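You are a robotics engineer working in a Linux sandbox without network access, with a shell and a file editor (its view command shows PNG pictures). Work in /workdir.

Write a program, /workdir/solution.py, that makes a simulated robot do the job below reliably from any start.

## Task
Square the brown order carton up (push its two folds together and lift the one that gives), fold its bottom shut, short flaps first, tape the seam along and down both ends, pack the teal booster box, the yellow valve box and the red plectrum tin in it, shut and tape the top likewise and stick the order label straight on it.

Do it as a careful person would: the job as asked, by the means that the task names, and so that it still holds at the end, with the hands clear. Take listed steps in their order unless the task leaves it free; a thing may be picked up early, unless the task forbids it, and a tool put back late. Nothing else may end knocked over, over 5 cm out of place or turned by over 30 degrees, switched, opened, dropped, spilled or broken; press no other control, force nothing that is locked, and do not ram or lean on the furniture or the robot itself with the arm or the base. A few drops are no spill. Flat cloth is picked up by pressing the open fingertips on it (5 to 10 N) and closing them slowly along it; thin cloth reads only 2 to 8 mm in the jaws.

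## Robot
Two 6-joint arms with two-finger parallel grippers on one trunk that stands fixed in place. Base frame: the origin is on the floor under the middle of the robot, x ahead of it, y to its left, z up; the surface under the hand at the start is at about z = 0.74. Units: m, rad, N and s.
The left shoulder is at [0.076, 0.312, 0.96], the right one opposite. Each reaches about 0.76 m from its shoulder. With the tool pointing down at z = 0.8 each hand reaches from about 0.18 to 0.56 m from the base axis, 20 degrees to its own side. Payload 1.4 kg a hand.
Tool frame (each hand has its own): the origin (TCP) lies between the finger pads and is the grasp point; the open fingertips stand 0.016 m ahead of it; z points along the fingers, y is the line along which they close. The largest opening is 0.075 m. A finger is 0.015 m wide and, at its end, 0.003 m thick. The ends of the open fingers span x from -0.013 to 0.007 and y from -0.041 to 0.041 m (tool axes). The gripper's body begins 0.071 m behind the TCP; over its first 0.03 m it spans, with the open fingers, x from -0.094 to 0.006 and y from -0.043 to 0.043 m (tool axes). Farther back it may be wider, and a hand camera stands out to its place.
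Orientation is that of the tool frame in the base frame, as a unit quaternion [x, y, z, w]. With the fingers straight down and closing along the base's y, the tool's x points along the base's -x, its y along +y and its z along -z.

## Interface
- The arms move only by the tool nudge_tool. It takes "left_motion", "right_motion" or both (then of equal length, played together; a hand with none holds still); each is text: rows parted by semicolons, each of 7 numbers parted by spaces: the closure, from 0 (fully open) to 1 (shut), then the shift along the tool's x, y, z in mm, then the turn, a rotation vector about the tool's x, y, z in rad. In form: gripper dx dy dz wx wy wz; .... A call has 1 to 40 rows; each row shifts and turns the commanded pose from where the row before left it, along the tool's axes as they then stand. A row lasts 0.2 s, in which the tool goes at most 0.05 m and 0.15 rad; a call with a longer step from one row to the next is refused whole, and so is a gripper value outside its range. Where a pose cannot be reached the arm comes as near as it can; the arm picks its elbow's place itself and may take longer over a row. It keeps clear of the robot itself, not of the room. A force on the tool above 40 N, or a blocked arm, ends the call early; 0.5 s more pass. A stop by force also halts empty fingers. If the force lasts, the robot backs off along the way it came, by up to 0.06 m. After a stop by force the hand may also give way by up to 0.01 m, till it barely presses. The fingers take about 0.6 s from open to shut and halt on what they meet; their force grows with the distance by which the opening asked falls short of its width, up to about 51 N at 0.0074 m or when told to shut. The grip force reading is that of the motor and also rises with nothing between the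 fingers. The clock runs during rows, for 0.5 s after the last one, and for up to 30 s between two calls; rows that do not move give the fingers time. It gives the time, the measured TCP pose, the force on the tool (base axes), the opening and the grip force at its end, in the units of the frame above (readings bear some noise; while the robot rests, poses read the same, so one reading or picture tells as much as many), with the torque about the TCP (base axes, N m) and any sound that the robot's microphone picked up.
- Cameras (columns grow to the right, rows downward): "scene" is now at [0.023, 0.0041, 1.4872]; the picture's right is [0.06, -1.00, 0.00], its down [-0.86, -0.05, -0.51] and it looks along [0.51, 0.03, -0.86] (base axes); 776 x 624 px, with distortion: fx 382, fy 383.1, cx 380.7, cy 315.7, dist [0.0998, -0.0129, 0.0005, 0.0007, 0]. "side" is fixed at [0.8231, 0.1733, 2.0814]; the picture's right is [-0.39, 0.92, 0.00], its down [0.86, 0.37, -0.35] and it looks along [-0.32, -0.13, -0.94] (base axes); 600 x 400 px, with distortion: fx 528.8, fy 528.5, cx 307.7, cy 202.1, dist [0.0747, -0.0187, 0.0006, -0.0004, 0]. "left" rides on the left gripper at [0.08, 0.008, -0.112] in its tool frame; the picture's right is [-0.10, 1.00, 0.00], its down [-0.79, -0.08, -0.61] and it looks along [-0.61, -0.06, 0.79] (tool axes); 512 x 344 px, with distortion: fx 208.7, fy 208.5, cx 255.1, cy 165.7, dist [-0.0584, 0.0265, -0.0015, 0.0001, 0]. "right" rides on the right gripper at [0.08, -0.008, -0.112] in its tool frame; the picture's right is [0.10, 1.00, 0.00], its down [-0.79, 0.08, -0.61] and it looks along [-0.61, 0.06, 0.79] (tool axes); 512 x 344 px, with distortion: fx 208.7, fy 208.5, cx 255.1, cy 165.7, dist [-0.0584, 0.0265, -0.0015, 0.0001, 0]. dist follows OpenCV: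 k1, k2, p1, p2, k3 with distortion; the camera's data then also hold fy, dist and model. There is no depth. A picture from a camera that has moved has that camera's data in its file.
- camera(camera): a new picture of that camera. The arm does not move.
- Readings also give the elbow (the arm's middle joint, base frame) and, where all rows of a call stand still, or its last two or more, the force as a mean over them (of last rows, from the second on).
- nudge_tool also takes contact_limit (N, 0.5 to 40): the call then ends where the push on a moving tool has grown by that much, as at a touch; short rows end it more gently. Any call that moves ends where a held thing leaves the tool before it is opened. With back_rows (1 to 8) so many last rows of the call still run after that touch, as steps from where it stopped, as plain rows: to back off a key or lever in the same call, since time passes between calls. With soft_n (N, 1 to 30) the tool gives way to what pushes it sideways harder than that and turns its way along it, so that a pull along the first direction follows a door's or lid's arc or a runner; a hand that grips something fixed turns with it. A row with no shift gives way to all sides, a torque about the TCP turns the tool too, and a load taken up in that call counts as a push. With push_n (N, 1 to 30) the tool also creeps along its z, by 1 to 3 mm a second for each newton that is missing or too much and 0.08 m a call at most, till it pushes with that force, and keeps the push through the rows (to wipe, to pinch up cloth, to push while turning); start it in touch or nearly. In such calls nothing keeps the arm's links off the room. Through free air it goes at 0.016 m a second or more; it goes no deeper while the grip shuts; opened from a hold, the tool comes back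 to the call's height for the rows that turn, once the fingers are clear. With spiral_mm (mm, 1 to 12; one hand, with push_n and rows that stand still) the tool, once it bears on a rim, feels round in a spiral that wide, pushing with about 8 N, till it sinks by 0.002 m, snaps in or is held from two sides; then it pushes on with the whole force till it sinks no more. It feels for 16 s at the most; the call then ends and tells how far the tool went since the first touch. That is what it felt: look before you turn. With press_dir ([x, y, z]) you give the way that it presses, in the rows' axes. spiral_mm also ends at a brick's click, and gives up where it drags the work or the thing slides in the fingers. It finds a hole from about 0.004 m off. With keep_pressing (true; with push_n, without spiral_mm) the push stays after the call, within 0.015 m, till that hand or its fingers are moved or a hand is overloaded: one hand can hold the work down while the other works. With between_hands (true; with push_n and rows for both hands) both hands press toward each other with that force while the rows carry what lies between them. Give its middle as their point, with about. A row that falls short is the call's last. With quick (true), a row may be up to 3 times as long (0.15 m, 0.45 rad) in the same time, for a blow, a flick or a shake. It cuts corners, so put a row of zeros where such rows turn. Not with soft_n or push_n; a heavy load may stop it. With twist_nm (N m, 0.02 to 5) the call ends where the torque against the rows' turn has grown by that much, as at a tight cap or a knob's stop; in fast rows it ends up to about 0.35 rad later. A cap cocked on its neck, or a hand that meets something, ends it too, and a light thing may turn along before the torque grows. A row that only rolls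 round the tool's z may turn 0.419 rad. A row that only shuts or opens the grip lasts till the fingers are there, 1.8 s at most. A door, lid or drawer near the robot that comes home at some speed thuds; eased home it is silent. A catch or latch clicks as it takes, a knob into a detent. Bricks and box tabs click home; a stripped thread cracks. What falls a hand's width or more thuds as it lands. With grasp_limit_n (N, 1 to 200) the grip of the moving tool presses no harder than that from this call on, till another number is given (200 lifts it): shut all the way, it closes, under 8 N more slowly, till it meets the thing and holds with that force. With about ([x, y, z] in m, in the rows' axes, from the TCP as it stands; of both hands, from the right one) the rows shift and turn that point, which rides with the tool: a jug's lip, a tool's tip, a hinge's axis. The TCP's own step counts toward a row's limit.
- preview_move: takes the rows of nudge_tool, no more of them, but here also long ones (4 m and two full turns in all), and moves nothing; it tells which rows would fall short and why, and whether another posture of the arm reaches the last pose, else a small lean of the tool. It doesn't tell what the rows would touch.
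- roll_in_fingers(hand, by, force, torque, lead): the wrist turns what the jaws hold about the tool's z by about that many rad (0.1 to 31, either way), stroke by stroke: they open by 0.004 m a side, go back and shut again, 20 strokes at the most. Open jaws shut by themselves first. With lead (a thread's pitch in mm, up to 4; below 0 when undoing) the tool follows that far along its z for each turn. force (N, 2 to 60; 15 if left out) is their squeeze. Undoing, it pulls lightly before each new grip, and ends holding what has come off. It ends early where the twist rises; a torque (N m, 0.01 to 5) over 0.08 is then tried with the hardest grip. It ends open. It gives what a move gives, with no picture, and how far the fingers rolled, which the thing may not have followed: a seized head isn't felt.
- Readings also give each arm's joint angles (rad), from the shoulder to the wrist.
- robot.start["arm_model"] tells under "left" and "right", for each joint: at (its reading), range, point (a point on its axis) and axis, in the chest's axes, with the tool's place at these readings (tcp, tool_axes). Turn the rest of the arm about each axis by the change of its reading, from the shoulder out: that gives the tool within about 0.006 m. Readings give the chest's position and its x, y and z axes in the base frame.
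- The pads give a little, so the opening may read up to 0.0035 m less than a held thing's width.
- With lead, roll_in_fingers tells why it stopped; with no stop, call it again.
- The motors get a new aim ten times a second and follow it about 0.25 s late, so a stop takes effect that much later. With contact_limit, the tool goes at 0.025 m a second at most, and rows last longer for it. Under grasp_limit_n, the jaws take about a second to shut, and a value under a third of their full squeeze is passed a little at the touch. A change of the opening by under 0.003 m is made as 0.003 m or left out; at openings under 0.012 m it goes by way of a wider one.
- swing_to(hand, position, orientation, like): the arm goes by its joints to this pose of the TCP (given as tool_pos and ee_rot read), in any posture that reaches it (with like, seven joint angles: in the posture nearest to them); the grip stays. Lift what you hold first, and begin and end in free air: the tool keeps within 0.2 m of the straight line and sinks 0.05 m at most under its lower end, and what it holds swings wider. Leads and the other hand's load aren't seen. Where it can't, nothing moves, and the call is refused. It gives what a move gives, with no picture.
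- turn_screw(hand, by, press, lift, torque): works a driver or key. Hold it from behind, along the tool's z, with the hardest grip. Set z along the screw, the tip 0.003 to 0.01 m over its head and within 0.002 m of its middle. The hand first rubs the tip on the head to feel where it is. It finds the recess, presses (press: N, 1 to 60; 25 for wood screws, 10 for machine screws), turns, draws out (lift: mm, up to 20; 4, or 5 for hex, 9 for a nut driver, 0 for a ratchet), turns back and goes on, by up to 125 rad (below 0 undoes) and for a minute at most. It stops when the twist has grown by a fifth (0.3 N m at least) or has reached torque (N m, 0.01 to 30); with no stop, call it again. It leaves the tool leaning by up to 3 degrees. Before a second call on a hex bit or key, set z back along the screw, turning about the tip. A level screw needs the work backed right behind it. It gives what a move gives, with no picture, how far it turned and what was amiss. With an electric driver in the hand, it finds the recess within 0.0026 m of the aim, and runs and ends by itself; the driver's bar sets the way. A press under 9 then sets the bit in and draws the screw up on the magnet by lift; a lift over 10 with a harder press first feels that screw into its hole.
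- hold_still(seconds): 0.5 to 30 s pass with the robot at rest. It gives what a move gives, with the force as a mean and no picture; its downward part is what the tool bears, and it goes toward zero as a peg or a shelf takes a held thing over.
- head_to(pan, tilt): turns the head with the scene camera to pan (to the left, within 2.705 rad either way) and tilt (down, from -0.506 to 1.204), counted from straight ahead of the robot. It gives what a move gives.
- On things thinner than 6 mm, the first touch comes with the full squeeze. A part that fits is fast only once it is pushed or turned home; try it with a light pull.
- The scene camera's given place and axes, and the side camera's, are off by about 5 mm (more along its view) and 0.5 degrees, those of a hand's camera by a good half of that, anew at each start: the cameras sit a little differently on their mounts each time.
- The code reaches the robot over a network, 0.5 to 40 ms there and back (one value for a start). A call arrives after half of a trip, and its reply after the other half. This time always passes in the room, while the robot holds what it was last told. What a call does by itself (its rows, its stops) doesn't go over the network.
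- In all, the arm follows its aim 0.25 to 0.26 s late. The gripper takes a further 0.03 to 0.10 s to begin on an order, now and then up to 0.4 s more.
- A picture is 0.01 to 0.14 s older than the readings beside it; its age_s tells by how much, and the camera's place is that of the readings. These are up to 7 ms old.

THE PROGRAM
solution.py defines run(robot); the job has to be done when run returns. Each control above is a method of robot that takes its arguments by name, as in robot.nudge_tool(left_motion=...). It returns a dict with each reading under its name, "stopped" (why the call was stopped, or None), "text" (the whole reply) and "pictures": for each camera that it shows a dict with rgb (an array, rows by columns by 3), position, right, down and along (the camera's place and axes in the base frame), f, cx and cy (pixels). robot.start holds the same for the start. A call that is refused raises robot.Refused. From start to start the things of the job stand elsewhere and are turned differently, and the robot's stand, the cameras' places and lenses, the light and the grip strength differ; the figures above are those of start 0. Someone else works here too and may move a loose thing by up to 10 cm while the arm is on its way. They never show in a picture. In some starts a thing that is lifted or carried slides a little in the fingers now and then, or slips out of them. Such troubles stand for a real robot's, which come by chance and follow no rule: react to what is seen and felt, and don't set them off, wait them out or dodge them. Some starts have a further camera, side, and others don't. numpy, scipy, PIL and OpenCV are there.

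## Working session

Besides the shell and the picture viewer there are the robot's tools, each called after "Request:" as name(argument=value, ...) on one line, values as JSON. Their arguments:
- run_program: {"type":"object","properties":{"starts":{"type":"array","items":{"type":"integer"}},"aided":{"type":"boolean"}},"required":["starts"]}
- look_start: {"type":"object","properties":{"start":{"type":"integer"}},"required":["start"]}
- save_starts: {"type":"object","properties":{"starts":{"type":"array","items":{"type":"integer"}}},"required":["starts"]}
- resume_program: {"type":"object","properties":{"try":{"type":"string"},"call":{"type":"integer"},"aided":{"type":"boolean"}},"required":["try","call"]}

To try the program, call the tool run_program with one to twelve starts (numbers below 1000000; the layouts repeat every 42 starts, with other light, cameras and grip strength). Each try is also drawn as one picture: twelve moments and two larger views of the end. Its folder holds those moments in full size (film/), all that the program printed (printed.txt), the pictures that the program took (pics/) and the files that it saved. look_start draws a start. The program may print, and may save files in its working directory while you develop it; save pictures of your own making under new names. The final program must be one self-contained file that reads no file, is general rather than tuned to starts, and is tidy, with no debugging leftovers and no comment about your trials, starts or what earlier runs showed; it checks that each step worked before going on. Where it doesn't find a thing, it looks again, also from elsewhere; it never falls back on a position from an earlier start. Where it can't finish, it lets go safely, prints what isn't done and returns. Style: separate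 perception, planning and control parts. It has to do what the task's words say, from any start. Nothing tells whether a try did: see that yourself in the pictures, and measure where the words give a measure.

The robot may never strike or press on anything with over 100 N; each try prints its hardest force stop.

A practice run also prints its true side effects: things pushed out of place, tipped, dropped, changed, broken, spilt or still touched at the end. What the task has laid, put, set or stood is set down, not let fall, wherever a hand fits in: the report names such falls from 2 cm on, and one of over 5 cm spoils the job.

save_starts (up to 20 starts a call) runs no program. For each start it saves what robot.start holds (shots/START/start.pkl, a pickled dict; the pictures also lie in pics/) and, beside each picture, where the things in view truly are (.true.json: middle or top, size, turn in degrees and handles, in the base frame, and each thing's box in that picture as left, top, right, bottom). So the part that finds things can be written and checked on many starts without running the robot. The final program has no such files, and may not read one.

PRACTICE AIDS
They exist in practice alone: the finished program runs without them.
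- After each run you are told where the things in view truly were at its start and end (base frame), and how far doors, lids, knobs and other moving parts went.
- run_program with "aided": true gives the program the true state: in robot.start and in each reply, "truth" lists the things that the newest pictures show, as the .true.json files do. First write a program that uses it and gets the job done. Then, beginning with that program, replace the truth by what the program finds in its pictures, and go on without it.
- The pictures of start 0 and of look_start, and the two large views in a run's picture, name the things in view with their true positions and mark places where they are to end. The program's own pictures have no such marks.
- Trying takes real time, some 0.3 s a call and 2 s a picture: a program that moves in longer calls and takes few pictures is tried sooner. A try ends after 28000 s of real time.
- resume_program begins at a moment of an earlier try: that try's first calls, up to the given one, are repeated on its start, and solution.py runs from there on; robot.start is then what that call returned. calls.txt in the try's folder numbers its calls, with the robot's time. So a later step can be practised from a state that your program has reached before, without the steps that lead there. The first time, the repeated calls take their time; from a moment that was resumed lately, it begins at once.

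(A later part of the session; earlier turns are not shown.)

```bash
cd /workdir; cat dev/things.py dev/plan.py dev/hooks.py
```

```text
# ======================================================================================
# The things of the job
# ======================================================================================
# The carton's frame lies on the table, x along the long walls. Its origin is under the middle of the
# carton, or of the lower long wall while the carton is still flat or lies as a tube.
LENGTH, WIDTH, HEIGHT, FLAP, BOARD = 0.22, 0.15, 0.10, 0.075, 0.0035
END, FLANK = LENGTH / 2 + BOARD, WIDTH / 2 + BOARD         # from the middle to the outer faces
BOTTOM_UP, UPRIGHT = 0.1775, 0.105                         # height of the upper long flaps' hinges
FLOOR = 0.008                                              # height of the upright carton's floor

# The gun's frame is in the middle of its handle, x towards its head, z up while it lies on the table.
GUN_LEVEL, GUN_WEIGHT = TABLE + 0.029, 4.0
GUN_BALANCE = np.array([0.11, 0.01, 0.0])
ROLL, ROLL_RADIUS = np.array([0.1295, 0.026, 0.0]), 0.0535
ROLLER, ROLLER_RADIUS = np.array([0.2355, -0.0335, 0.0]), 0.012
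TAIL = 0.055                                               # of tape down each end wall

# Items and label have their frames in their middles, x along their length (away from the robot, for the label).
ITEMS = {'red plectrum tin': np.array([0.085, 0.052, 0.022]),
         'teal booster box': np.array([0.105, 0.055, 0.042]),
         'yellow valve box': np.array([0.100, 0.040, 0.040])}
TRAY_LEVEL = TABLE + 0.004
LABEL, LABEL_LEVEL = np.array([0.114, 0.076, 0.0]), TABLE + 0.075
CLEAR = TABLE + BOTTOM_UP + FLAP + 0.02                    # nothing of the job stands this high


# ======================================================================================
# Planning: where the work is done
# ======================================================================================
GUN_OUTLINE = np.array([[x, y, 0] for x in np.arange(-0.06, 0.09, 0.02) for y in (-0.012, 0.012)]
                       + [ROLL + ROLL_RADIUS * heading(deg) for deg in range(0, 360, 20)]
                       + [[x, -0.046, 0] for x in np.arange(0.12, 0.25, 0.02)] + [[0.23, 0.0, 0], [0.2, 0.01, 0]])
FEEDER_OUTLINE = np.array([[x, y, 0] for x in np.linspace(-0.057, 0.085, 8) for y in np.linspace(-0.06, 0.06, 7)])
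SWEEP = np.hypot(END, FLANK)


class Room:
    """The free part of the table: how far ahead it begins, and points round what stands on it."""

    def __init__(self, edge, clutter):
        self.edge, self.clutter = edge, clutter

    def plus(self, points):
        return Room(self.edge, np.vstack([self.clutter, points[:, :2]]))

    def gap(self, frame, low=(0, 0), high=(0, 0)):
        """From a rectangle in this frame to the nearest thing; below zero where they overlap."""
        local = (self.clutter - frame[:2, 3]) @ frame[:2, :2]
        beyond = np.maximum(np.subtract(low, local), local - high)
        return (np.linalg.norm(np.maximum(beyond, 0), axis=1) + np.minimum(beyond.max(axis=1), 0)).min()

    def gap_to(self, points):
        return np.linalg.norm(self.clutter[:, None] - points[:, :2], axis=2).min()


def lack(*margins, wanted=0.025):
    """The cost of margins that are smaller than wanted."""
    return sum(max(0.0, 1 - margin / wanted) ** 2 for margin in margins)


def plan_work_spot(room):
    """Where the standing carton can be turned round, and taped by the right hand from its far end to its near one."""
    def cost(C):
        x, y = C[:2, 3]
        return (lack(room.gap(C) - SWEEP, room.gap(C, (END, -0.03), (END + 0.06, 0.03)), x - END - room.edge)
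                + ((x - 0.43) / 0.06) ** 2 + ((y + 0.02) / 0.15) ** 2)

    return min((flat_pose(x, y, np.interp(x, (0.395, 0.415), (-40, -30)))
                for x in np.arange(0.395, 0.486, 0.005) for y in np.arange(-0.12, 0.081, 0.005)), key=cost)


def plan_blank_spot(room, blank):
    """Where the flat carton has room for a hand at either fold, and both are within easy reach."""
    def cost(C):
        x, y = C[:2, 3]
        on_the_way = room.gap(blend(blank, C, 0.5), (-LENGTH / 2, -0.125), (LENGTH / 2 + WIDTH, 0.125))
        return (lack(room.gap(C, (-0.125, -0.125), (0.27, 0.125)), room.gap(C, (0.26, -0.05), (0.31, 0.05)),
                     x - 0.07 - room.edge, wanted=0.02) + lack(on_the_way, wanted=0.01)
                + ((x - 0.43) / 0.06) ** 2 + ((y - 0.06) / 0.2) ** 2 + ((yaw_of(C) + 90) / 15) ** 2)

    options = [flat_pose(x, y, deg) for x in np.arange(0.37, 0.491, 0.01) for y in np.arange(-0.12, 0.141, 0.01)
               for deg in range(-110, -69, 5)]
    best = min(options, key=cost)
    return blank if cost(blank) < cost(best) + 0.5 else best


def plan_parking(room, home, spot):
    """Where the gun lies crosswise, so that the right hand can take it either way round, clear of the carton."""
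    def cost(G):
        outline = at(G, GUN_OUTLINE)
        margin = min(solve('right', shifted(G @ grip, up * Z))[1] for grip in (CARRY, TAPING) for up in (0, 0.08))
        from_carton = np.linalg.norm(outline[:, :2] - spot[:2, 3], axis=1).min() - SWEEP - 0.03
        return (lack(room.gap_to(outline), from_carton, at(G, ROLL)[0] - ROLL_RADIUS - room.edge) + 2 * lack(margin, wanted=0.2)
                + (np.linalg.norm(at(G, ROLL) - at(home, ROLL)) / 0.1) ** 2)

    return min((pose(at(home, ROLL) + (dx, dy, 0) - turn(Z, deg) @ ROLL, turn(Z, deg)) for deg in range(40, 91, 5)
                for dx in np.arange(-0.12, 0.061, 0.02) for dy in np.arange(-0.06, 0.061, 0.02)), key=cost)


def gun_grip(along, tilt, way):
    """The tool's pose in the gun's frame, holding its handle."""
    return pose([along, 0, 0], axes([sin(tilt), 0, -cos(tilt)], y=way * Y))


CARRY, TAPING = gun_grip(0.03, 10, 1), gun_grip(0.035, 15, -1)


def plan_shift(room, C, spot):
    """How far the tube is to be slid to the right, so that it can lean over to the left and is then near the work spot."""
    for shift in np.arange(0, 0.1, 0.01):
        moved = C @ pose(shift * X)
        if room.gap(moved, (-0.165, -0.125), (-0.11, 0.125)) > 0 and moved[1, 3] < spot[1, 3] + 0.09:
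            break
    return shift


def plan_crosswise(room, spot):
    """Where the right hand can stand the carton up, with a short flap towards either hand."""
    def cost(C):
        tool = standing_up(C, shifted(C, 0.01 * X), 1, 0)
        margin = min(solve('right', shifted(tool, up * Z))[1] for up in (0, 0.055))
        front = at(C, corners((-END, -FLANK, 0), (END, FLANK, 0)))[:, 0].min()
        return (lack(room.gap(C, (-END, -FLANK), (END, FLANK)), front + 0.015 - room.edge, wanted=0.03) + 2 * lack(margin, wanted=0.2)
                + (np.linalg.norm(C[:2, 3] - spot[:2, 3] + (0.02, 0)) / 0.08) ** 2 + ((yaw_of(C) + 90) / 25) ** 2)

    return min((flat_pose(x, y, deg) for x in np.arange(0.37, 0.471, 0.01) for y in np.arange(-0.1, 0.081, 0.01)
                for deg in (-105, -100, -95, -90)), key=cost)

import pickle, time, traceback
np.set_printoptions(precision=3, suppress=True, linewidth=200)
import builtins
_F=open('detail.txt','w')
def print(*a):
    builtins.print(*a,file=_F,flush=True)
    if any(k in ' '.join(map(str,a[:3])) for k in('RETRY','FAILED','END','Traceback')): builtins.print(TAG[0][:2],*a)
LOG=[]; TAG=['']; JOB=[None]
def _logged(f):
    def g(s,*a,**k):
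        if f.__name__=='_play':
            for h,p in a[0].items():
                m=min(p,key=lambda g:solve(h,g.T)[1]); q,v=solve(h,m.T)
                if v<0: print('  ! reach',h,round(v,3),q,'t',s.state['t'])
        try: return f(s,*a,**k)
        finally:
            extra=s.state['stopped'] or s.state['text'].split('t: ')[0]
            if extra: print('  !',s.state['t'],extra[:200])
            LOG.append(dict(t=s.state['t'],step=TAG[0],goal={h:(g.T,g.wrench) for h,g in s.goal.items()},aim=dict(s.aim),state={k:v for k,v in s.state.items() if k not in('pictures','truth')}))
    return g
Arms._play=_logged(Arms._play); Arms.wait=_logged(Arms.wait)
_sw=Arms._swing_by_robot
def _sw2(s,h,T): print('  ! swing_to',h,s.state['t'],apart(s.pose(h),T)); _sw(s,h,T)
Arms._swing_by_robot=_sw2
def truth(rep):
    T={t['name'].replace('brown order carton','C'):t for t in rep.get('truth',[])}
    KNOWN.update({k:v['now'] for k,v in T.items() if 'now' in v})
    return T
KNOWN={}; NOTES=[]; SEEN=[{}]; WHAT=['']
def note(*a): NOTES.extend(round(float(v),3) if np.ndim(v)==0 else v for v in a)
def _shot(s,cam):
    r=s.robot.camera(camera=cam); SEEN[0]=truth(r)
    LOG.append(dict(t=s.arms.state['t'],tag=TAG[0],what=WHAT[0][0],args=WHAT[0][1],cam=cam,mount=s.mount,truth=SEEN[0],known=dict(KNOWN),shot=r['pictures'][cam],state={k:v for k,v in s.arms.state.items() if k not in('pictures','text','truth')}))
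    return r['pictures'][cam]
Eyes._shot=_shot
def mm(v): return (np.array(v)*1000).round().astype(int)
def _report(name,a,r):
    T=SEEN[0]; c=T.get('C'); g=T.get('red tape gun'); out=[]
    if name=='tube':
        out=[mm(r[0][:2,3]),round(yaw_of(r[0])),'a',round(r[1])]
        if c: out+=['err',mm(r[0][:2,3]-c['centre'][:2]),round(yaw_of(r[0])-c['yaw'],1),KNOWN.get('C left wall')]
    elif name=='carton':
        out=[mm(r[0][:2,3]),round(yaw_of(r[0])),*[int(v) for d in r[1].values() for v in d.values()]]
        if c: p=at(inv(r[0]),c['centre']); out+=['err',mm([p[0],abs(p[1])-.0768]),round(wrap(yaw_of(r[0])-c['yaw'],180),1),c['tilt'],flapstr(T)]
    elif name in('gun','gun_at_hand'):
        out=[mm(r[:3,3]),round(yaw_of(r))]
        if g: out+=['err',mm(r[:3,3]-g['handles'][0][:3]),round(wrap(yaw_of(r)-g['yaw']))]
    elif name=='held_gun':
        out=[mm(at(r,ROLLER)-at(a[0],ROLLER))]
        if g: out+=['err',mm(at(r,ROLLER)-at(true_gun(g,r),ROLLER))]
    elif name in('item','item_at_hand','label','label_at_hand'):
        t=T.get(a[0] if name[0]=='i' else 'order label'); out=[mm(r[:3,3]),round(yaw_of(r))]
        if t: out+=['err',mm(r[:3,3]-t['centre']),round(wrap(yaw_of(r)-t['yaw']-90*(name[0]=='l'),180))]
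    elif name=='label_on': out=[mm(r[:2,3]),round(yaw_of(r),1)]
    elif name=='room': out=[r.edge]
    elif name=='carton_has_moved' and not r and not(NOTES[0]>.012): return
    else: out=[r]
    if name in('tube','carton'): out+=['sup',round(JOB[0].eyes.last.support,2)]
    line=' '.join(map(str,out+NOTES))
    if line[:14]!=SEEN[-1].get(name): print('   >',name,JOB[0].arms.state['t'],line)
    SEEN[-1][name]=line[:14]
SEEN.append({})
def _watched(name):
    f=getattr(Eyes,name)
    def g(s,*a):
        WHAT[0]=(name,a); NOTES.clear()
        try: r=f(s,*a)
        except Failed as e: print('   >',name,'FAILED',e,NOTES); raise
        try: _report(name,a,r)
        except Exception as e: print('   report error',name,repr(e))
        return r
    setattr(Eyes,name,g)
for _n in [n for n in vars(Eyes) if n[0]!='_' and n not in('look','TILT')]: _watched(_n)
def say(*a): print('  ',*[round(float(v),4) if isinstance(v,float) else v for v in a])
def flapstr(T): return ' '.join('%s%s=%.0f'%(k.split()[1][0],k.split()[2][0],v['now']) for k,v in sorted(T.items()) if k.startswith('C ') and 'now' in v and abs(v['now'])>2.5 and k not in('C back wall','C right wall'))
def peek(tag,cam='scene'):
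    A=JOB[0].arms; T={}
    if any(p in TAG[0] for p in PEEK): T=truth(A.robot.camera(camera=cam))
    c=T.get('C',{})
    print('  ',tag,A.state['t'],*([c.get('centre'),c.get('yaw'),c.get('tilt'),flapstr(T)] if T else []),'miss',*[(A.miss(h)*1000).round().astype(int) for h in HANDS],'F',*[A.force(h).round().astype(int) for h in HANDS]); return T
def true_gun(g,G):
    h=np.array(g['handles'][0][:3]); d=np.array(g['centre'])-h
    z=G[:3,2]-unit(d)*(G[:3,2]@unit(d)); R=axes(z,x=d)@turn(Z,-np.degrees(np.arctan2(.017,.094)))
    return pose(h,R)
class Previewing:
    def __init__(s,r): s.r=r
    def __getattr__(s,k): return getattr(s.r,k)
    def preview_move(s,**k):
        r=s.r.preview_move(**k); t=r['text']
        if 'short' in t: print('  PV',JOB[0].arms.state['t'],re.sub(r'row (\d+)(, \d+)*',r'row \1',t)[:130].replace('\n',' | '))
        return r
def gpeek(tag,lane):
    A=JOB[0].arms; F=np.array([lane.travel,lane.across,Z]); G=A.pose('right')@inv(lane.grip); T={}
    if any(p in TAG[0] for p in PEEK): T=truth(A.robot.camera(camera='scene'))
    g=T.get('red tape gun'); c=T.get('C',{}); lam=lambda G:round(np.degrees(np.arctan2(-G[:3,0]@lane.travel,-G[2,0]))); more=[]
    if g:
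        Gt=true_gun(g,G); more=['true',(F@(at(Gt,ROLLER)-lane.top)*1000).round().astype(int),lam(Gt)]
    if c: more+=[(F@(np.array(c['centre'])-lane.top)*1000).round().astype(int)[:2],c['yaw']]
    print('  ',tag,A.state['t'],(F@(at(G,ROLLER)-lane.top-lane.ahead*lane.travel-lane.higher*Z)*1000).round().astype(int),lam(G),'F',(F@A.force('right',at(inv(lane.grip),ROLLER))).round(1),'L',(F@A.force('left')).round().astype(int),*more,*re.findall('heard: (.*)',A.state['text']))
def fpeek(tag,plan):
    A=JOB[0].arms; T={}; I=inv(shifted(plan.C,plan.level*Z))
    if any(p in TAG[0] for p in PEEK):
        T=truth(A.robot.camera(camera='scene'))
    c=T.get('C',{})
    print('  ',tag,A.state['t'],*([(at(I,c['centre'])*1000).round(),c.get('yaw'),c.get('tilt'),flapstr(T)] if T else []),*[x for h in HANDS for x in (h[0].upper(),(at(I,A.tip(h))*1000).round().astype(int),(I[:3,:3]@A.miss(h)*1000).round().astype(int),(I[:3,:3]@A.force(h)).round().astype(int))])
def ipeek(cam='left'):
    J=JOB[0]; T=truth(J.arms.robot.camera(camera=cam))
    for k,t in T.items():
        if k.endswith(('box','tin','order label')):
            p=at(inv(J.carton),t['centre'])
            if abs(p[1])<.12: print('     ',k,(p*1000).round(),round(wrap(t['yaw']-yaw_of(J.carton),180)),t['tilt'],t['foot_top_z'])
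def freeze(o):
    if isinstance(o,Goal): return ('#Goal',o.T,o.wrench)
    if isinstance(o,dict): return {k:freeze(v) for k,v in o.items()}
    if isinstance(o,Room): return ('#Room',o.edge,o.clutter.astype(np.float16))
    return o
def thaw(o):
    if isinstance(o,dict): return {k:thaw(v) for k,v in o.items()}
    if isinstance(o,tuple) and len(o) and isinstance(o[0],str) and o[0]=='#Goal': return Goal(o[1],o[2][:3],ZERO,o[2][3:])
    if isinstance(o,tuple) and len(o) and isinstance(o[0],str) and o[0]=='#Room': return Room(o[1],o[2].astype(float))
    return o
SKIP=('robot','state','arms','eyes','last')
def snapshot(job): return pickle.dumps([freeze({k:v for k,v in o.__dict__.items() if k not in SKIP}) for o in (job,job.arms,job.eyes)])
def run(robot):
    job=Job(Previewing(robot)); JOB[0]=job; first=0
    if RESUME:
        _,first,snap=min(RESUME,key=lambda r:abs(r[0]-robot.start['t']))
        for o,d in zip((job,job.arms,job.eyes),pickle.loads(snap)): o.__dict__.update(thaw(d))
    t0=time.time()
    try:
        for i,(name,step) in list(enumerate(job.steps()))[first:LAST+1]:
            if 'experiment' in globals() and i==LAST: TAG[0]='exp'; experiment(job); return
            TAG[0]='%d:%s'%(i,name); print(TAG[0],job.arms.state['t'],'real %.0f'%(time.time()-t0))
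            LOG.append(dict(t=job.arms.state['t'],index=i,snap=snapshot(job)))
            job.attempt(step)
        LOG.append(dict(t=job.arms.state['t'],index=i+1,snap=snapshot(job)))
        print('END',job.arms.state['t'],'real %.0f'%(time.time()-t0))
    except Failed as e: print('FAILED',TAG[0],e)
    except Exception: print(traceback.format_exc()[-900:])
    finally: pickle.dump(LOG,open('log.pkl','wb'))
```

```bash
cd /workdir; cat dev/moves.py
```

```text
# ======================================================================================
# Planning: how the hands are held
# ======================================================================================
def resting(hand):
    """Drawn back to the side, out of the head camera's view of the table."""
    out = heading(-40 * side(hand))
    return pose(shoulder(hand) + 0.22 * out + 0.06 * Z, pointing(out, 70))


def leaning(towards, lean):
    """The tool pointing down with its tip swung this way, along which the jaws close."""
    return axes(sin(lean) * towards - cos(lean) * Z, x=np.cross(towards, Z))


def direction(C, local):
    return C[:3, :3] @ np.asarray(local, float)


class Drag:
    """Slides the carton over the table under two fingertips."""

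    def __init__(self, start, end, spots):
        self.start, self.end, self.spots = start, end, spots
        line = unit(direction(blend(start, end, 0.5), (spots['right'] - spots['left']) * (1, 1, 0)))
        self.R = {h: eased(h, [at(start, p), at(end, p) + 0.04 * Z, at(start, p) + 0.04 * Z], leaning(line, -20 * side(h)))
                  for h, p in spots.items()}

    def goals(self, done, press=0.0, pull=0.0, up=0.0):
        before, now, after = (blend(self.start, self.end, done + d) for d in (-0.01, 0, 0.01))
        ways = {h: at(after, p) - at(before, p) for h, p in self.spots.items()}
        longest = max(map(np.linalg.norm, ways.values()))
        return {h: touch(at(now, p) + up * Z, self.R[h], pull * ways[h] / longest - press * Z) for h, p in self.spots.items()}


class Squaring:
    """Raises the flat carton to a tube: the left tip stands against the left fold, the right hand takes the other.
    The carton only gives if the line of the push runs through both creases, so each fold is met by a fingertip's edge."""
    WAYS = ((0.0, 20), (-0.0015, 24), (0.0015, 26))                 # m over the right crease, N
    START = ((2, 8), (8, 13))                                       # degrees, N
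    RAISE = ((50, 12), (65, 10), (80, 8))
    FLAT = 18                                                       # degrees, up to which it counts as flat
    STOP = NAIL - 0.003 * Y

    def __init__(self, C, way):
        self.C, self.along = C, C[:3, 0]
        self.higher, force = way
        self.give = ((8, force), (16, force - 3), (25, 15), (35, 13))
        self.left = eased('left', [self.left_fold() + up * Z for up in (0, 0.025)], leaning(self.along, 27))

    @staticmethod
    def opening(angle):
        return float(np.interp(angle, (35, 80), (JAWS, 0.05)))

    def pad(self, angle):
        return NAIL - self.opening(angle) / 2 * Y - np.interp(angle, (16, 50), (0, 0.004)) * Z

    def right(self, angle):
        lean = np.interp(angle, (2, 12, 35, 65), (20, 15, 16, 30))
        return eased('right', [self.corner(a) + 0.03 * Z for a in (0, angle)], leaning(self.along, -lean))

    def left_fold(self):
        return at(self.C, (-LENGTH / 2, 0, 0))

    def corner(self, angle):
        return at(self.C, (LENGTH / 2 + WIDTH * cos(angle), 0, BOARD + WIDTH * sin(angle)))

    def stop(self, push=0.0, press=0.0, back=0.0, up=0.0):
        return touch(self.left_fold() - back * self.along + up * Z, self.left, push * self.along - press * Z, self.STOP)

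    def beside(self, angle, back, up, press=0.0):
        return touch(self.corner(angle) + back * self.along + up * Z, self.right(angle), -press * Z, self.pad(angle))

    def push(self, angle, force, rise):
        line = unit(self.corner(angle) - self.left_fold() - BOARD * Z)
        return {'left': self.stop(force * line @ self.along, 4),
                'right': touch(self.corner(angle) + rise * Z, self.right(angle), -force * line, self.pad(angle))}

    def straddle(self, angle, press=0.0, torque=0.4):
        """The right hand astride the upper right corner, one tip on the top and one on the wall."""
        up, over = cos(angle) * self.along + sin(angle) * Z, cos(angle) * Z - sin(angle) * self.along
        pitch, outer = max(55, angle / 2), NAIL - self.opening(angle) / 2 * Y
        below = self.opening(angle) * cos(pitch) / sin(angle)
        place = self.corner(angle) - below * up - BOARD * over
        R = eased('right', place, leaning(self.along, pitch - 90), outer, margin=0.15)
        return Goal(pose(place - R @ outer, R), torque / (WIDTH - below / 2) * over - press * Z)


def standing_up(tube, end, done, lift):
    """The right hand's pose while it tips the tube onto its far end, holding the upper flap at the near end."""
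    floor = blend(tube, end, done)
    R = floor[:3, :3] @ turn(X, -90 * done)
    middle = floor[:3, 3] + (np.abs(R[2]) @ (END, HEIGHT / 2 + FLAP, FLANK) + lift) * Z
    bent = turn(X, 15 * done - 25)
    grip = pose((0, -HEIGHT / 2, FLANK - BOARD / 2) - 0.052 * bent[:, 1], bent @ axes(cos(58) * Y - sin(58) * X, y=-Z))
    return pose(middle, R) @ grip


ENDS = {'left': -X, 'right': X}
FLANKS = {'left': Y, 'right': -Y}


def on_flap(C, level, out, angle, along, off=0.0):
    """A place on the outer face of the flap on this side, folded in by this angle, and that face's normal."""
    hinge = at(C, out * (END - BOARD / 2, FLANK - BOARD / 2, 0) + level * Z)
    out = direction(C, out)
    normal = sin(angle) * Z + cos(angle) * out
    return hinge + along * (cos(angle) * Z - sin(angle) * out) + (BOARD / 2 + off) * normal, normal


def press_short_flaps(C, level, angle, force=0.0, off=0.0):
    pitch, along = np.interp(angle, (0, 25, 100, 140), (50, 55, 62, 72)), np.interp(angle, (75, 125), (0.055, 0.045))
    goals = {}
    for hand, out in ENDS.items():
        place, normal = on_flap(C, level, out, angle, along, off)
        goals[hand] = touch(place, eased(hand, place, pointing(-direction(C, out), pitch), margin=0.15), -force * normal)
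    return goals


class LongFlap:
    """One hand folds the long flap on its side, the other stands against the opposite side, just above its hinge if
    the flap there is still upright. Each pushes along the line from its wrist to its tip, in which the arm is stiffest.
    The packed boxes keep the near short flap from being creased deeply, so it springs up and would jam the first long
    flap. Then the other hand stands astride the opposite long flap, and its inner finger holds the short one down."""
    PUSHES = ((8, 5.5), (18, 6.5), (30, 7), (42, 7.5), (55, 8), (70, 8.5), (82, 9), (90, 11))     # degrees, N

    def __init__(self, C, level, hand, other_angle):
        self.C, self.level, self.hand, self.other = C, level, hand, other_hand(hand)
        self.stop = 0.015 if other_angle < 25 else -0.017
        self.astride = level == UPRIGHT and other_angle < 25
        self.openings = {hand: 0, self.other: 0.04 * self.astride}
        self.inward = {h: -direction(C, out) for h, out in FLANKS.items()}
        self.play = dict.fromkeys(HANDS, 0.0)

    def _straddle(self, force, off, up=0.0):
        inward, along = self.inward[self.other], self.C[:3, 0]
        place = at(self.C, (FLANK + min(off, 0.016) - self.play[self.other]) * FLANKS[self.other] + (-0.052, 0, self.level - 0.006 + up))
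        R = axes(sin(13) * along + sin(4) * inward - Z, x=-along)
        return touch(place, eased(self.other, place, R, axis=R[:, 1]), force * inward - 1.5 * Z * (not up), NAIL - side(self.other) * 0.02 * Y)

    def _press(self, hand, angle, along, force, off):
        if self.astride and hand == self.other:
            return self._straddle(force, off)
        place = on_flap(self.C, self.level, FLANKS[hand], angle, along, off)[0] + self.play[hand] * self.inward[hand]
        place -= 0.025 * self.astride * self.C[:3, 0]
        normal, facing = (on_flap(self.C, self.level, FLANKS[hand], a, 0)[1] for a in (0.92 * angle, np.clip(angle - 10, 15, 65)))
        R = axes(sin(13) * self.C[:3, 0] - cos(13) * facing, x=-self.C[:3, 0])
        return touch(place, eased(hand, place, R, margin=0.15, axis=R[:, 1]), -force * normal)

    def clear(self):
        goals = {h: self._press(h, 0, 0.08, 0, 0.055) for h in HANDS}
        return {**goals, self.other: self._straddle(0, 0.016, 0.115)} if self.astride else goals

    def walls(self, force=0.0, off=0.0):
        return {h: self._press(h, 0, -0.02, force, off) for h in HANDS}

    def goals(self, angle, force=0.0, off=0.0, shift=0.0):
        flap = self._press(self.hand, angle, np.interp(angle, (0, 30, 90), (0.054, 0.058, 0.052)), force, off)
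        return {self.hand: flap.shifted(shift * self.inward[self.hand]),
                self.other: self._press(self.other, 0, self.stop, force * cos(0.92 * angle), off)}


def flap_pinch(C, level):
    """The left hand's grip on the long flap nearest to the right hand."""
    return pose(on_flap(C, level, -Y, 0, 0.052, -BOARD / 2)[0], pointing(C[:3, 0], 45 if level == BOTTOM_UP else 60))


class Lane:
    """The tape's way over the carton: s runs along the seam towards the robot, z up from the carton's top."""
    WALL, TOP = END + ROLLER_RADIUS, ROLLER_RADIUS                   # of the roller's middle
    FLEX = 0.0011                                                    # m / N that the roller yields unread

    def __init__(self, C, level):
        self.travel, self.across = -C[:3, 0], -C[:3, 1]
        self.top, self.grip = at(C, (level + BOARD / 2) * Z), TAPING
        self.ahead = self.higher = self.drift = 0.0                  # of the reading, from the roller itself

    def place(self, s, z, aside=0.0):
        return self.top + s * self.travel + aside * self.across + z * Z

    def gun(self, s, z, lean, forward=0.0, up=0.0, aside=0.0):
        """The roller at this place, the gun standing on it and leaning towards the robot."""
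        R = axes(self.across, x=-sin(lean) * self.travel - cos(lean) * Z)
        place = self.place(s + self.ahead, z + self.higher, aside - self.drift)
        return Goal(pose(place - R @ ROLLER, R) @ self.grip, forward * self.travel + up * Z, at(inv(self.grip), ROLLER))

    def roller(self, tool):
        """Its s, its z, and how far it is to the side."""
        place = at(tool @ inv(self.grip), ROLLER) - self.top
        return place @ self.travel - self.ahead, place[2] - self.higher, place @ self.across

    def over_both_flaps(self, z, press=0.0, aside=0.0):
        return touch(self.place(0.05, z, aside), pointing(-self.travel, 60), -press * Z)

    def beside_the_tape(self, z, press=0.0):
        R = eased('left', self.place(0, 0, -0.062), pointing(turn(Z, 40) @ self.across, 48), axis=Z)
        return touch(self.place(0, z, -0.062), R, -press * Z)


class Flip:
    """Turns the carton end over end: it is lifted between two fingertips near its lower far end, and swings round."""
    RISE = ((-0.025, 0.082), (-0.005, 0.13), (0.01, 0.16), (0.005, 0.19))      # towards the robot, up
    SINK = ((0.005, 0.172), (0.02, 0.155), (0.04, 0.13), (0.06, 0.105))

    def __init__(self, C):
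        self.C, self.R = C, {}
        self.inward = {h: -direction(C, out) for h, out in FLANKS.items()}
        self.play = dict.fromkeys(HANDS, 0.0)
        for hand, inward in self.inward.items():
            places = [self.place(hand, s, z, off) for s, z in self.RISE + self.SINK for off in (0, 0.02)]
            options = [axes(cos(pitch) * turn(Z, -side(hand) * swivel) @ inward - sin(pitch) * Z, x=-C[:3, 0] - 0.4 * Z)
                       for swivel in range(-15, 31, 3) for pitch in range(9, 25, 3)]
            self.R[hand] = min(options, key=lambda R: np.degrees(np.arccos(R[:, 2] @ inward)) + 150 * max(0, 0.2 - reach(hand, places, R)))

    def place(self, hand, s, z, off):
        return at(self.C, (FLANK + off - self.play[hand]) * FLANKS[hand] + (-s, 0, z))

    def clasp(self, s, z, force=0.0, off=0.0):
        return {h: touch(self.place(h, s, z, off), self.R[h], force * (0.1 * Z + self.inward[h])) for h in HANDS}

    def walls(self, force=0.0, off=0.0):
        return self.clasp(*self.RISE[0], force, off)

    def clear(self, s):
        places = {h: self.place(h, s, 0.2, 0.05) for h in HANDS}
        return {h: touch(p, eased(h, p, self.R[h], margin=0.15, axis=Z)) for h, p in places.items()}


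def tilted(along, tilt, lean):
    """The tool pointing down with its x along this line, its tip swung that way by tilt and to the left by lean."""
    return turn(along, lean) @ pointing(along, 90 - tilt)


class Packing:
    """The left hand takes an item across its width and sets it on the carton's floor. The hand is nearly as long as
    the carton, so an item that goes to an end is held off its middle."""
    PLACES = {'teal booster box': (0.015, 0.0, 1, 0),               # the grip along the item and along the carton, row, tilt
              'yellow valve box': (0.037, -0.005, -1, 0),
              'red plectrum tin': (-0.022, 0.038, -1, 25)}

    def __init__(self, name, item, C, manner=None):
        self.C, self.size = C, ITEMS[name]
        off_middle, self.s, self.row, tilt = self.PLACES[name]
        self.tilt = next((deg for deg in range(tilt, 45) if solve('left', self._tool(self.s, 1, 0.05, deg))[1] > 0.06), 45)
        height = self.size[2] / 2 + 0.016 - min(0.022, self.size[2] - 0.005)

        def pick(way, tilt, lean):
            along = way * item[:3, 0]
            return pose(item[:3, 3] + off_middle * along + height * Z, tilted(along, self.tilt + tilt, lean))

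        def cost(option):
            margin = min(solve('left', shifted(pick(*option), up * Z))[1] for up in (0, 0.06))
            return abs(option[1]) + 1.5 * abs(option[2]) + 500 * max(0, 0.1 - margin)

        way, tilt, _ = self.manner = manner or min(itertools.product((1, -1), range(-30, 31, 3), range(-21, 22, 3)), key=cost)
        self.pick = pick(*self.manner)
        self.held = inv(pick(way, tilt, 0)) @ pose(item[:3, 3], axes(Z, x=way * item[:3, 0]))

    def _tool(self, s, aside, z, tilt):
        lateral = aside * self.row * (WIDTH / 2 - self.size[1] / 2 - 0.016)
        return pose(at(self.C, (s, lateral, z)), tilted(self.C[:3, 0], tilt, 12 * aside * self.row))

    def _holding(self, s, aside, z):
        """With the item's lowest corner at this height."""
        for tilt in range(self.tilt, 60):
            T = self._tool(s, aside, z, tilt)
            T = shifted(T, (T[2, 3] - at(T @ self.held, corners(-self.size / 2, self.size / 2))[:, 2].min()) * Z)
            if solve('left', T)[1] > 0.05:
                break
        return T

    def way_in(self):
        entry = np.clip(self.s, 0.005, 0.033)
        return [self._holding(*stage) for stage in ((entry, 0, UPRIGHT + FLAP + 0.025), (entry, 0, 0.14), (entry, 0.3, 0.09),
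                                                    (self.s, 1, 0.06), (self.s, 1, FLOOR))]

    def raised(self, height):
        """Above the tray."""
        place = self.pick[:3, 3] * (1, 1, 0) + height * Z
        return pose(place, eased('left', place, self.pick[:3, :3], ZERO))


def looking_into(C):
    place = at(C, (0.02, 0, UPRIGHT + FLAP + 0.06))
    return pose(place, eased('left', place, tilted(C[:3, 0], -10, 0), ZERO))


HAND_BALLS = np.array([[x, y, -0.085, 0.026] for x in (-0.07, -0.02) for y in (-0.022, 0.022)]       # middle, radius
                      + [[-0.028, 0, -0.04, 0.026], [-0.008, 0, -0.005, 0.012], [-0.044, 0, -0.125, 0.033],
                         [-0.044, 0, -0.166, 0.04], [0.08, 0, -0.112, 0.02], [0.035, 0, -0.125, 0.012]])


def gap_to_shut_carton(tool, C):
    local = at(inv(C) @ tool, HAND_BALLS[:, :3])
    beyond = np.maximum(np.abs(local - (0, 0, UPRIGHT / 2)) - (END, FLANK, UPRIGHT / 2 + BOARD), 0)
    return (np.linalg.norm(beyond, axis=1) - HAND_BALLS[:, 3]).min()


class Labelling:
    """The right hand pinches the end of the label that stands out from its feeder, peels it upward and lays it on the
    carton far end first. The left hand presses it on."""
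    BITE, FREE = 0.012, 0.1                                          # of the label in the jaws, and ahead of them
    PEEL = ((0.002, 0.015, 30), (0.008, 0.035, 40), (0.018, 0.06, 45), (0.03, 0.09, 45), (0.03, 0.13, 35))
    MIDDLE = np.array([0.0, -0.028, UPRIGHT + BOARD / 2])

    def __init__(self, label, C, roll, swivel):
        self.label, self.C, self.roll, self.swivel = label, C, roll, swivel

    def _grip(self, frame, place, pitch):
        R = turn(Y, pitch - 27) @ turn(Z, self.swivel) @ axes(cos(27) * X - sin(27) * Z, x=self.roll * Y)
        return touch(at(frame, place), frame[:3, :3] @ R).T

    def pinch(self, ahead=0.0, up=0.0, pitch=27):
        return self._grip(self.label, (self.BITE - LABEL[0] / 2 + ahead, 0, up), pitch)

    def way_to_pinch(self):
        T = self.pinch()
        return [shifted(T, up * Z - back * T[:3, 2]) for back, up in ((0.05, 0.07), (0.04, 0), (0, 0))]

    def lay(self, slope, up=0.0, back=0.0):
        far_end = self.MIDDLE + LABEL[0] / 2 * X
        return self._grip(self.C, far_end + self.FREE * (sin(slope) * Z - cos(slope) * X) + (-back, 0, up), 30)

    def press(self, along, force=0.0, up=0.0, across=0.0):
        R = eased('left', at(self.C, self.MIDDLE + [[-0.05, 0, 0], [0.05, 0, 0.05]]), pointing(direction(self.C, heading(-70)), 38), axis=Z)
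        return touch(at(self.C, self.MIDDLE + (along, across, up)), R, -force * Z)

    def cost(self):
        way = self.way_to_pinch()
        margin = min(solve('right', T)[1] for T in way + [self.pinch(*self.PEEL[3]), self.lay(42, 0.02), self.lay(4, back=0.04)])
        gap = min(gap_to_shut_carton(T, self.C) for T in way)
        return 3 * lack(margin, wanted=0.15) + 3 * lack(gap) + (self.swivel / 15) ** 2


def plan_labelling(room, label, C):
    """How to take the label, and where the carton has to stand to be out of that hand's way and within its reach."""
    def cost(spot):
        distance, angle = apart(C, spot)
        gaps = [room.gap(blend(C, spot, f), (-END, -FLANK), (END, FLANK)) for f in (0.5, 1)]
        front = at(spot, corners((-END, -FLANK, 0), (END, FLANK, 0)))[:, 0].min()
        return lack(*gaps, front + 0.04 - room.edge, wanted=0.02) + 0.3 * (distance > 0) + (distance / 0.12) ** 2 + (angle / 60) ** 2

    spots = [flat_pose(x, y, deg) for x in np.arange(0.34, 0.5, 0.02) for y in np.arange(-0.12, 0.13, 0.02) for deg in range(-40, 31, 10)]
    best, least = None, np.inf
    for price, spot in sorted(((cost(spot), spot) for spot in [C] + spots), key=lambda pair: pair[0]):
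        if price >= least:
            break
        for roll, swivel in itertools.product((1, -1), (0, -12, 12, -24, 24)):
            plan = Labelling(label, spot, roll, swivel)
            total = price + plan.cost() if price + (swivel / 15) ** 2 < least else np.inf
            if total < least:
                best, least = plan, total
    return best


def plan_packing_spot(room, C):
    """Near where the carton stands, but so that the left hand can reach straight down into it."""
    def cost(spot):
        margin = solve('left', pose(at(spot, (0, -0.04, 0.05)), tilted(spot[:3, 0], 3, -12)))[1]
        front = at(spot, corners((-END, -FLANK, 0), (END, FLANK, 0)))[:, 0].min()
        return (lack(room.gap(spot, (-END, -FLANK), (END, FLANK)), front + 0.04 - room.edge) + 2 * lack(margin, wanted=0.12)
                + (apart(C, spot)[0] / 0.12) ** 2 + (apart(C, spot)[1] / 40) ** 2)

    best = min((flat_pose(x, y, deg) for x in np.arange(0.35, 0.49, 0.01) for y in np.arange(-0.08, 0.1, 0.01)
                for deg in range(-50, -9, 10)), key=cost)
    return C if cost(C) < cost(best) + 0.5 else best
```

```bash
cd /workdir; cat dev/eyes.py
```

```text
class Eyes:
    """Takes pictures and finds the things in them."""
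    TILT = 1.13

    def __init__(self, robot, arms):
        self.robot, self.arms = robot, arms
        self.mount, self.last = np.eye(4), None

    def _shot(self, camera):
        return self.robot.camera(camera=camera)['pictures'][camera]

    def _head(self, pan=0.0, tilt=TILT):
        self.robot.head_to(pan=pan, tilt=tilt)

    def look(self, camera='scene', cover=()):
        if camera in HANDS:
            return Picture(self._shot(camera), cover=hand_cover(self.arms.pose(camera), self.arms.width(camera)))
        arms = [part for hand in HANDS for part in arm_cover(hand, self.arms.pose(hand), self.arms.width(hand))]
        return Picture(self._shot(camera), self.mount if camera == 'scene' else np.eye(4), [*arms, *cover])

    def _views(self, cover):
        yield self.look(cover=cover)
        for pan in (0.35, -0.35):
            self._head(pan, 0.95)
            picture = self.look(cover=cover)
            self._head()
            yield picture
        with contextlib.suppress(self.robot.Refused, KeyError):
            yield self.look('side', cover)

    def _find(self, what, finder, cover=()):
        """Looks again, and from elsewhere, for as long as the finder fails."""
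        for picture in self._views(cover):
            with contextlib.suppress(Failed):
                return finder(picture)
        raise Failed('the %s is not to be seen' % what)

    def calibrate(self):
        self._head()
        self.mount = find_mount(Picture(self._shot('scene')))

    def room(self):
        picture = self.look()
        edge = find_table_edge(picture)
        return Room(edge, find_clutter(picture, edge))

    # ---------------------------------------------------------------- the carton
    def _carton(self, finder, yaw):
        def sure(picture):
            for spread in (32, 88):
                found = finder(picture, (yaw - spread, yaw + spread + 1, 8))
                if found.support > 0.58:
                    return found
            raise Failed('no carton fits')

        self.last = self._find('carton', sure)
        return self.last

    def tube(self):
        """The lying carton's pose, and the angle that it is opened to."""
        found = self._carton(find_tube, -90)
        return found.pose, found.angles

    def carton(self, level, yaw):
        """The standing carton's pose, and the angles of its upper flaps."""
        found = self._carton(lambda picture, yaws: find_carton(picture, level, yaws), yaw)
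        return found.pose, {'ends': dict(zip(HANDS, found.angles[:2])), 'flanks': dict(zip(HANDS, found.angles[2:]))}

    def carton_stands(self):
        picture, yaws = self.look(), (-138, -41, 8)
        return find_carton(picture, BOTTOM_UP, yaws, [OPEN]).evidence > find_tube(picture, yaws).evidence

    def carton_is_upright(self, yaw):
        """Open at the top it has the same outline as bottom up, but shows no tape."""
        picture = self.look()
        found = find_carton(picture, UPRIGHT, (yaw - 48, yaw + 49, 8), [OPEN])
        note(found.support)
        return found.support > 0.6 and taped_part(picture, found.pose, along_the_seam(BOTTOM_UP), 0.3) < 0.5

    def carton_has_moved(self):
        """Since it was last found, as far as the arms let it be seen."""
        picture, (T, shape, *_) = self.look(), self.last
        found = picture.search([(card_likeness(picture), shape.surface(0.035))], TABLE, *around(T, 0.11, 30))
        with contextlib.suppress(Failed):
            found = picture.adjust(shape, found, (0.01, 0.01, 0.0005, 0.1, 0.1, 4))
        note(*apart(found, T), *picture.judge(shape.placed(found)), *picture.judge(shape.placed(T)))
        return not near(found, T, 0.012, 5) and picture.judge(shape.placed(found))[0] > picture.judge(shape.placed(T))[0] + 10

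    def seam_is_taped(self, C, level):
        """The head sees the top and the near end."""
        picture = self.look()
        down_the_end = [(-END, level - down) for down in (0.012, 0.02, 0.028)]
        return taped_part(picture, C, along_the_seam(level), 0.2) > 0.9 and taped_part(picture, C, down_the_end, 0.09) > 0.5

    # ---------------------------------------------------------------- the tape gun
    def gun(self):
        return self._find('tape gun', lambda picture: find_gun(picture, (*ANYWHERE, (-180, 180, 10)), FROM_THE_HEAD))

    def gun_at_hand(self, expected):
        return find_gun(self.look('right'), around(expected), FROM_THE_HAND)

    def held_gun(self, expected):
        picture = Picture(self._shot('scene'), self.mount)
        found = picture.adjust(GUN, expected, (0.008, 0.008, 0.008, 3, 3, 3), picture.colour('red', 'orange'), (6, 4, 2.5, 1.5, 1, 0.7))
        note(picture.judge(GUN.placed(found))[1])
        check(picture.judge(GUN.placed(found))[1] > 0.45, 'the tape gun is not held as it should be')
        return found

    # ---------------------------------------------------------------- the items
    def item(self, name, gun):
        """The gun is left out, for its red."""
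        cover = [at(gun, corners((-0.07, -0.03, -0.03), (0.19, 0.09, 0.03)))]
        return self._find(name, lambda picture: find_item(picture, name, (*ANYWHERE, (-90, 90, 15)), FROM_THE_HEAD), cover)

    def item_at_hand(self, name, expected):
        return find_item(self.look('left'), name, around(expected), FROM_THE_HAND)

    def item_is_inside(self, name, C):
        picture, cell = self.look('left'), 0.005
        floor = at(C, level_grid(np.arange(-0.1, 0.1, cell), np.arange(-0.065, 0.066, cell), 0.035))
        area = (picture.sample(picture.colour(name.split()[0]) * picture.free, floor) > 0).sum() * cell ** 2
        note(area / ITEMS[name][:2].prod())
        return area > 0.15 * ITEMS[name][:2].prod()

    # ---------------------------------------------------------------- the label
    def label(self):
        return self._find('order label', lambda picture: find_label(picture, (*ANYWHERE, (-70, 71, 10)), FROM_THE_HEAD))

    def label_at_hand(self, expected):
        return find_label(self.look('right'), around(expected, 0.024, 12), FROM_THE_HAND)

    def label_is_gone(self, label):
        picture = self.look('right')
        note(picture.share(picture.colour('white'), at(label, LABEL_SHAPE.surface(0.01))))
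        return picture.share(picture.colour('white'), at(label, LABEL_SHAPE.surface(0.01))) < 0

    def label_on(self, C):
        """Its pose in the carton's frame."""
        level = TABLE + UPRIGHT + BOARD / 2
        return inv(C) @ self._find('label on the carton', lambda picture: find_coloured(
            picture, LABEL_SHAPE, LABEL_TOPS[:1], ('white',), level, around(C, 0.07, 45), FROM_THE_HEAD))
```

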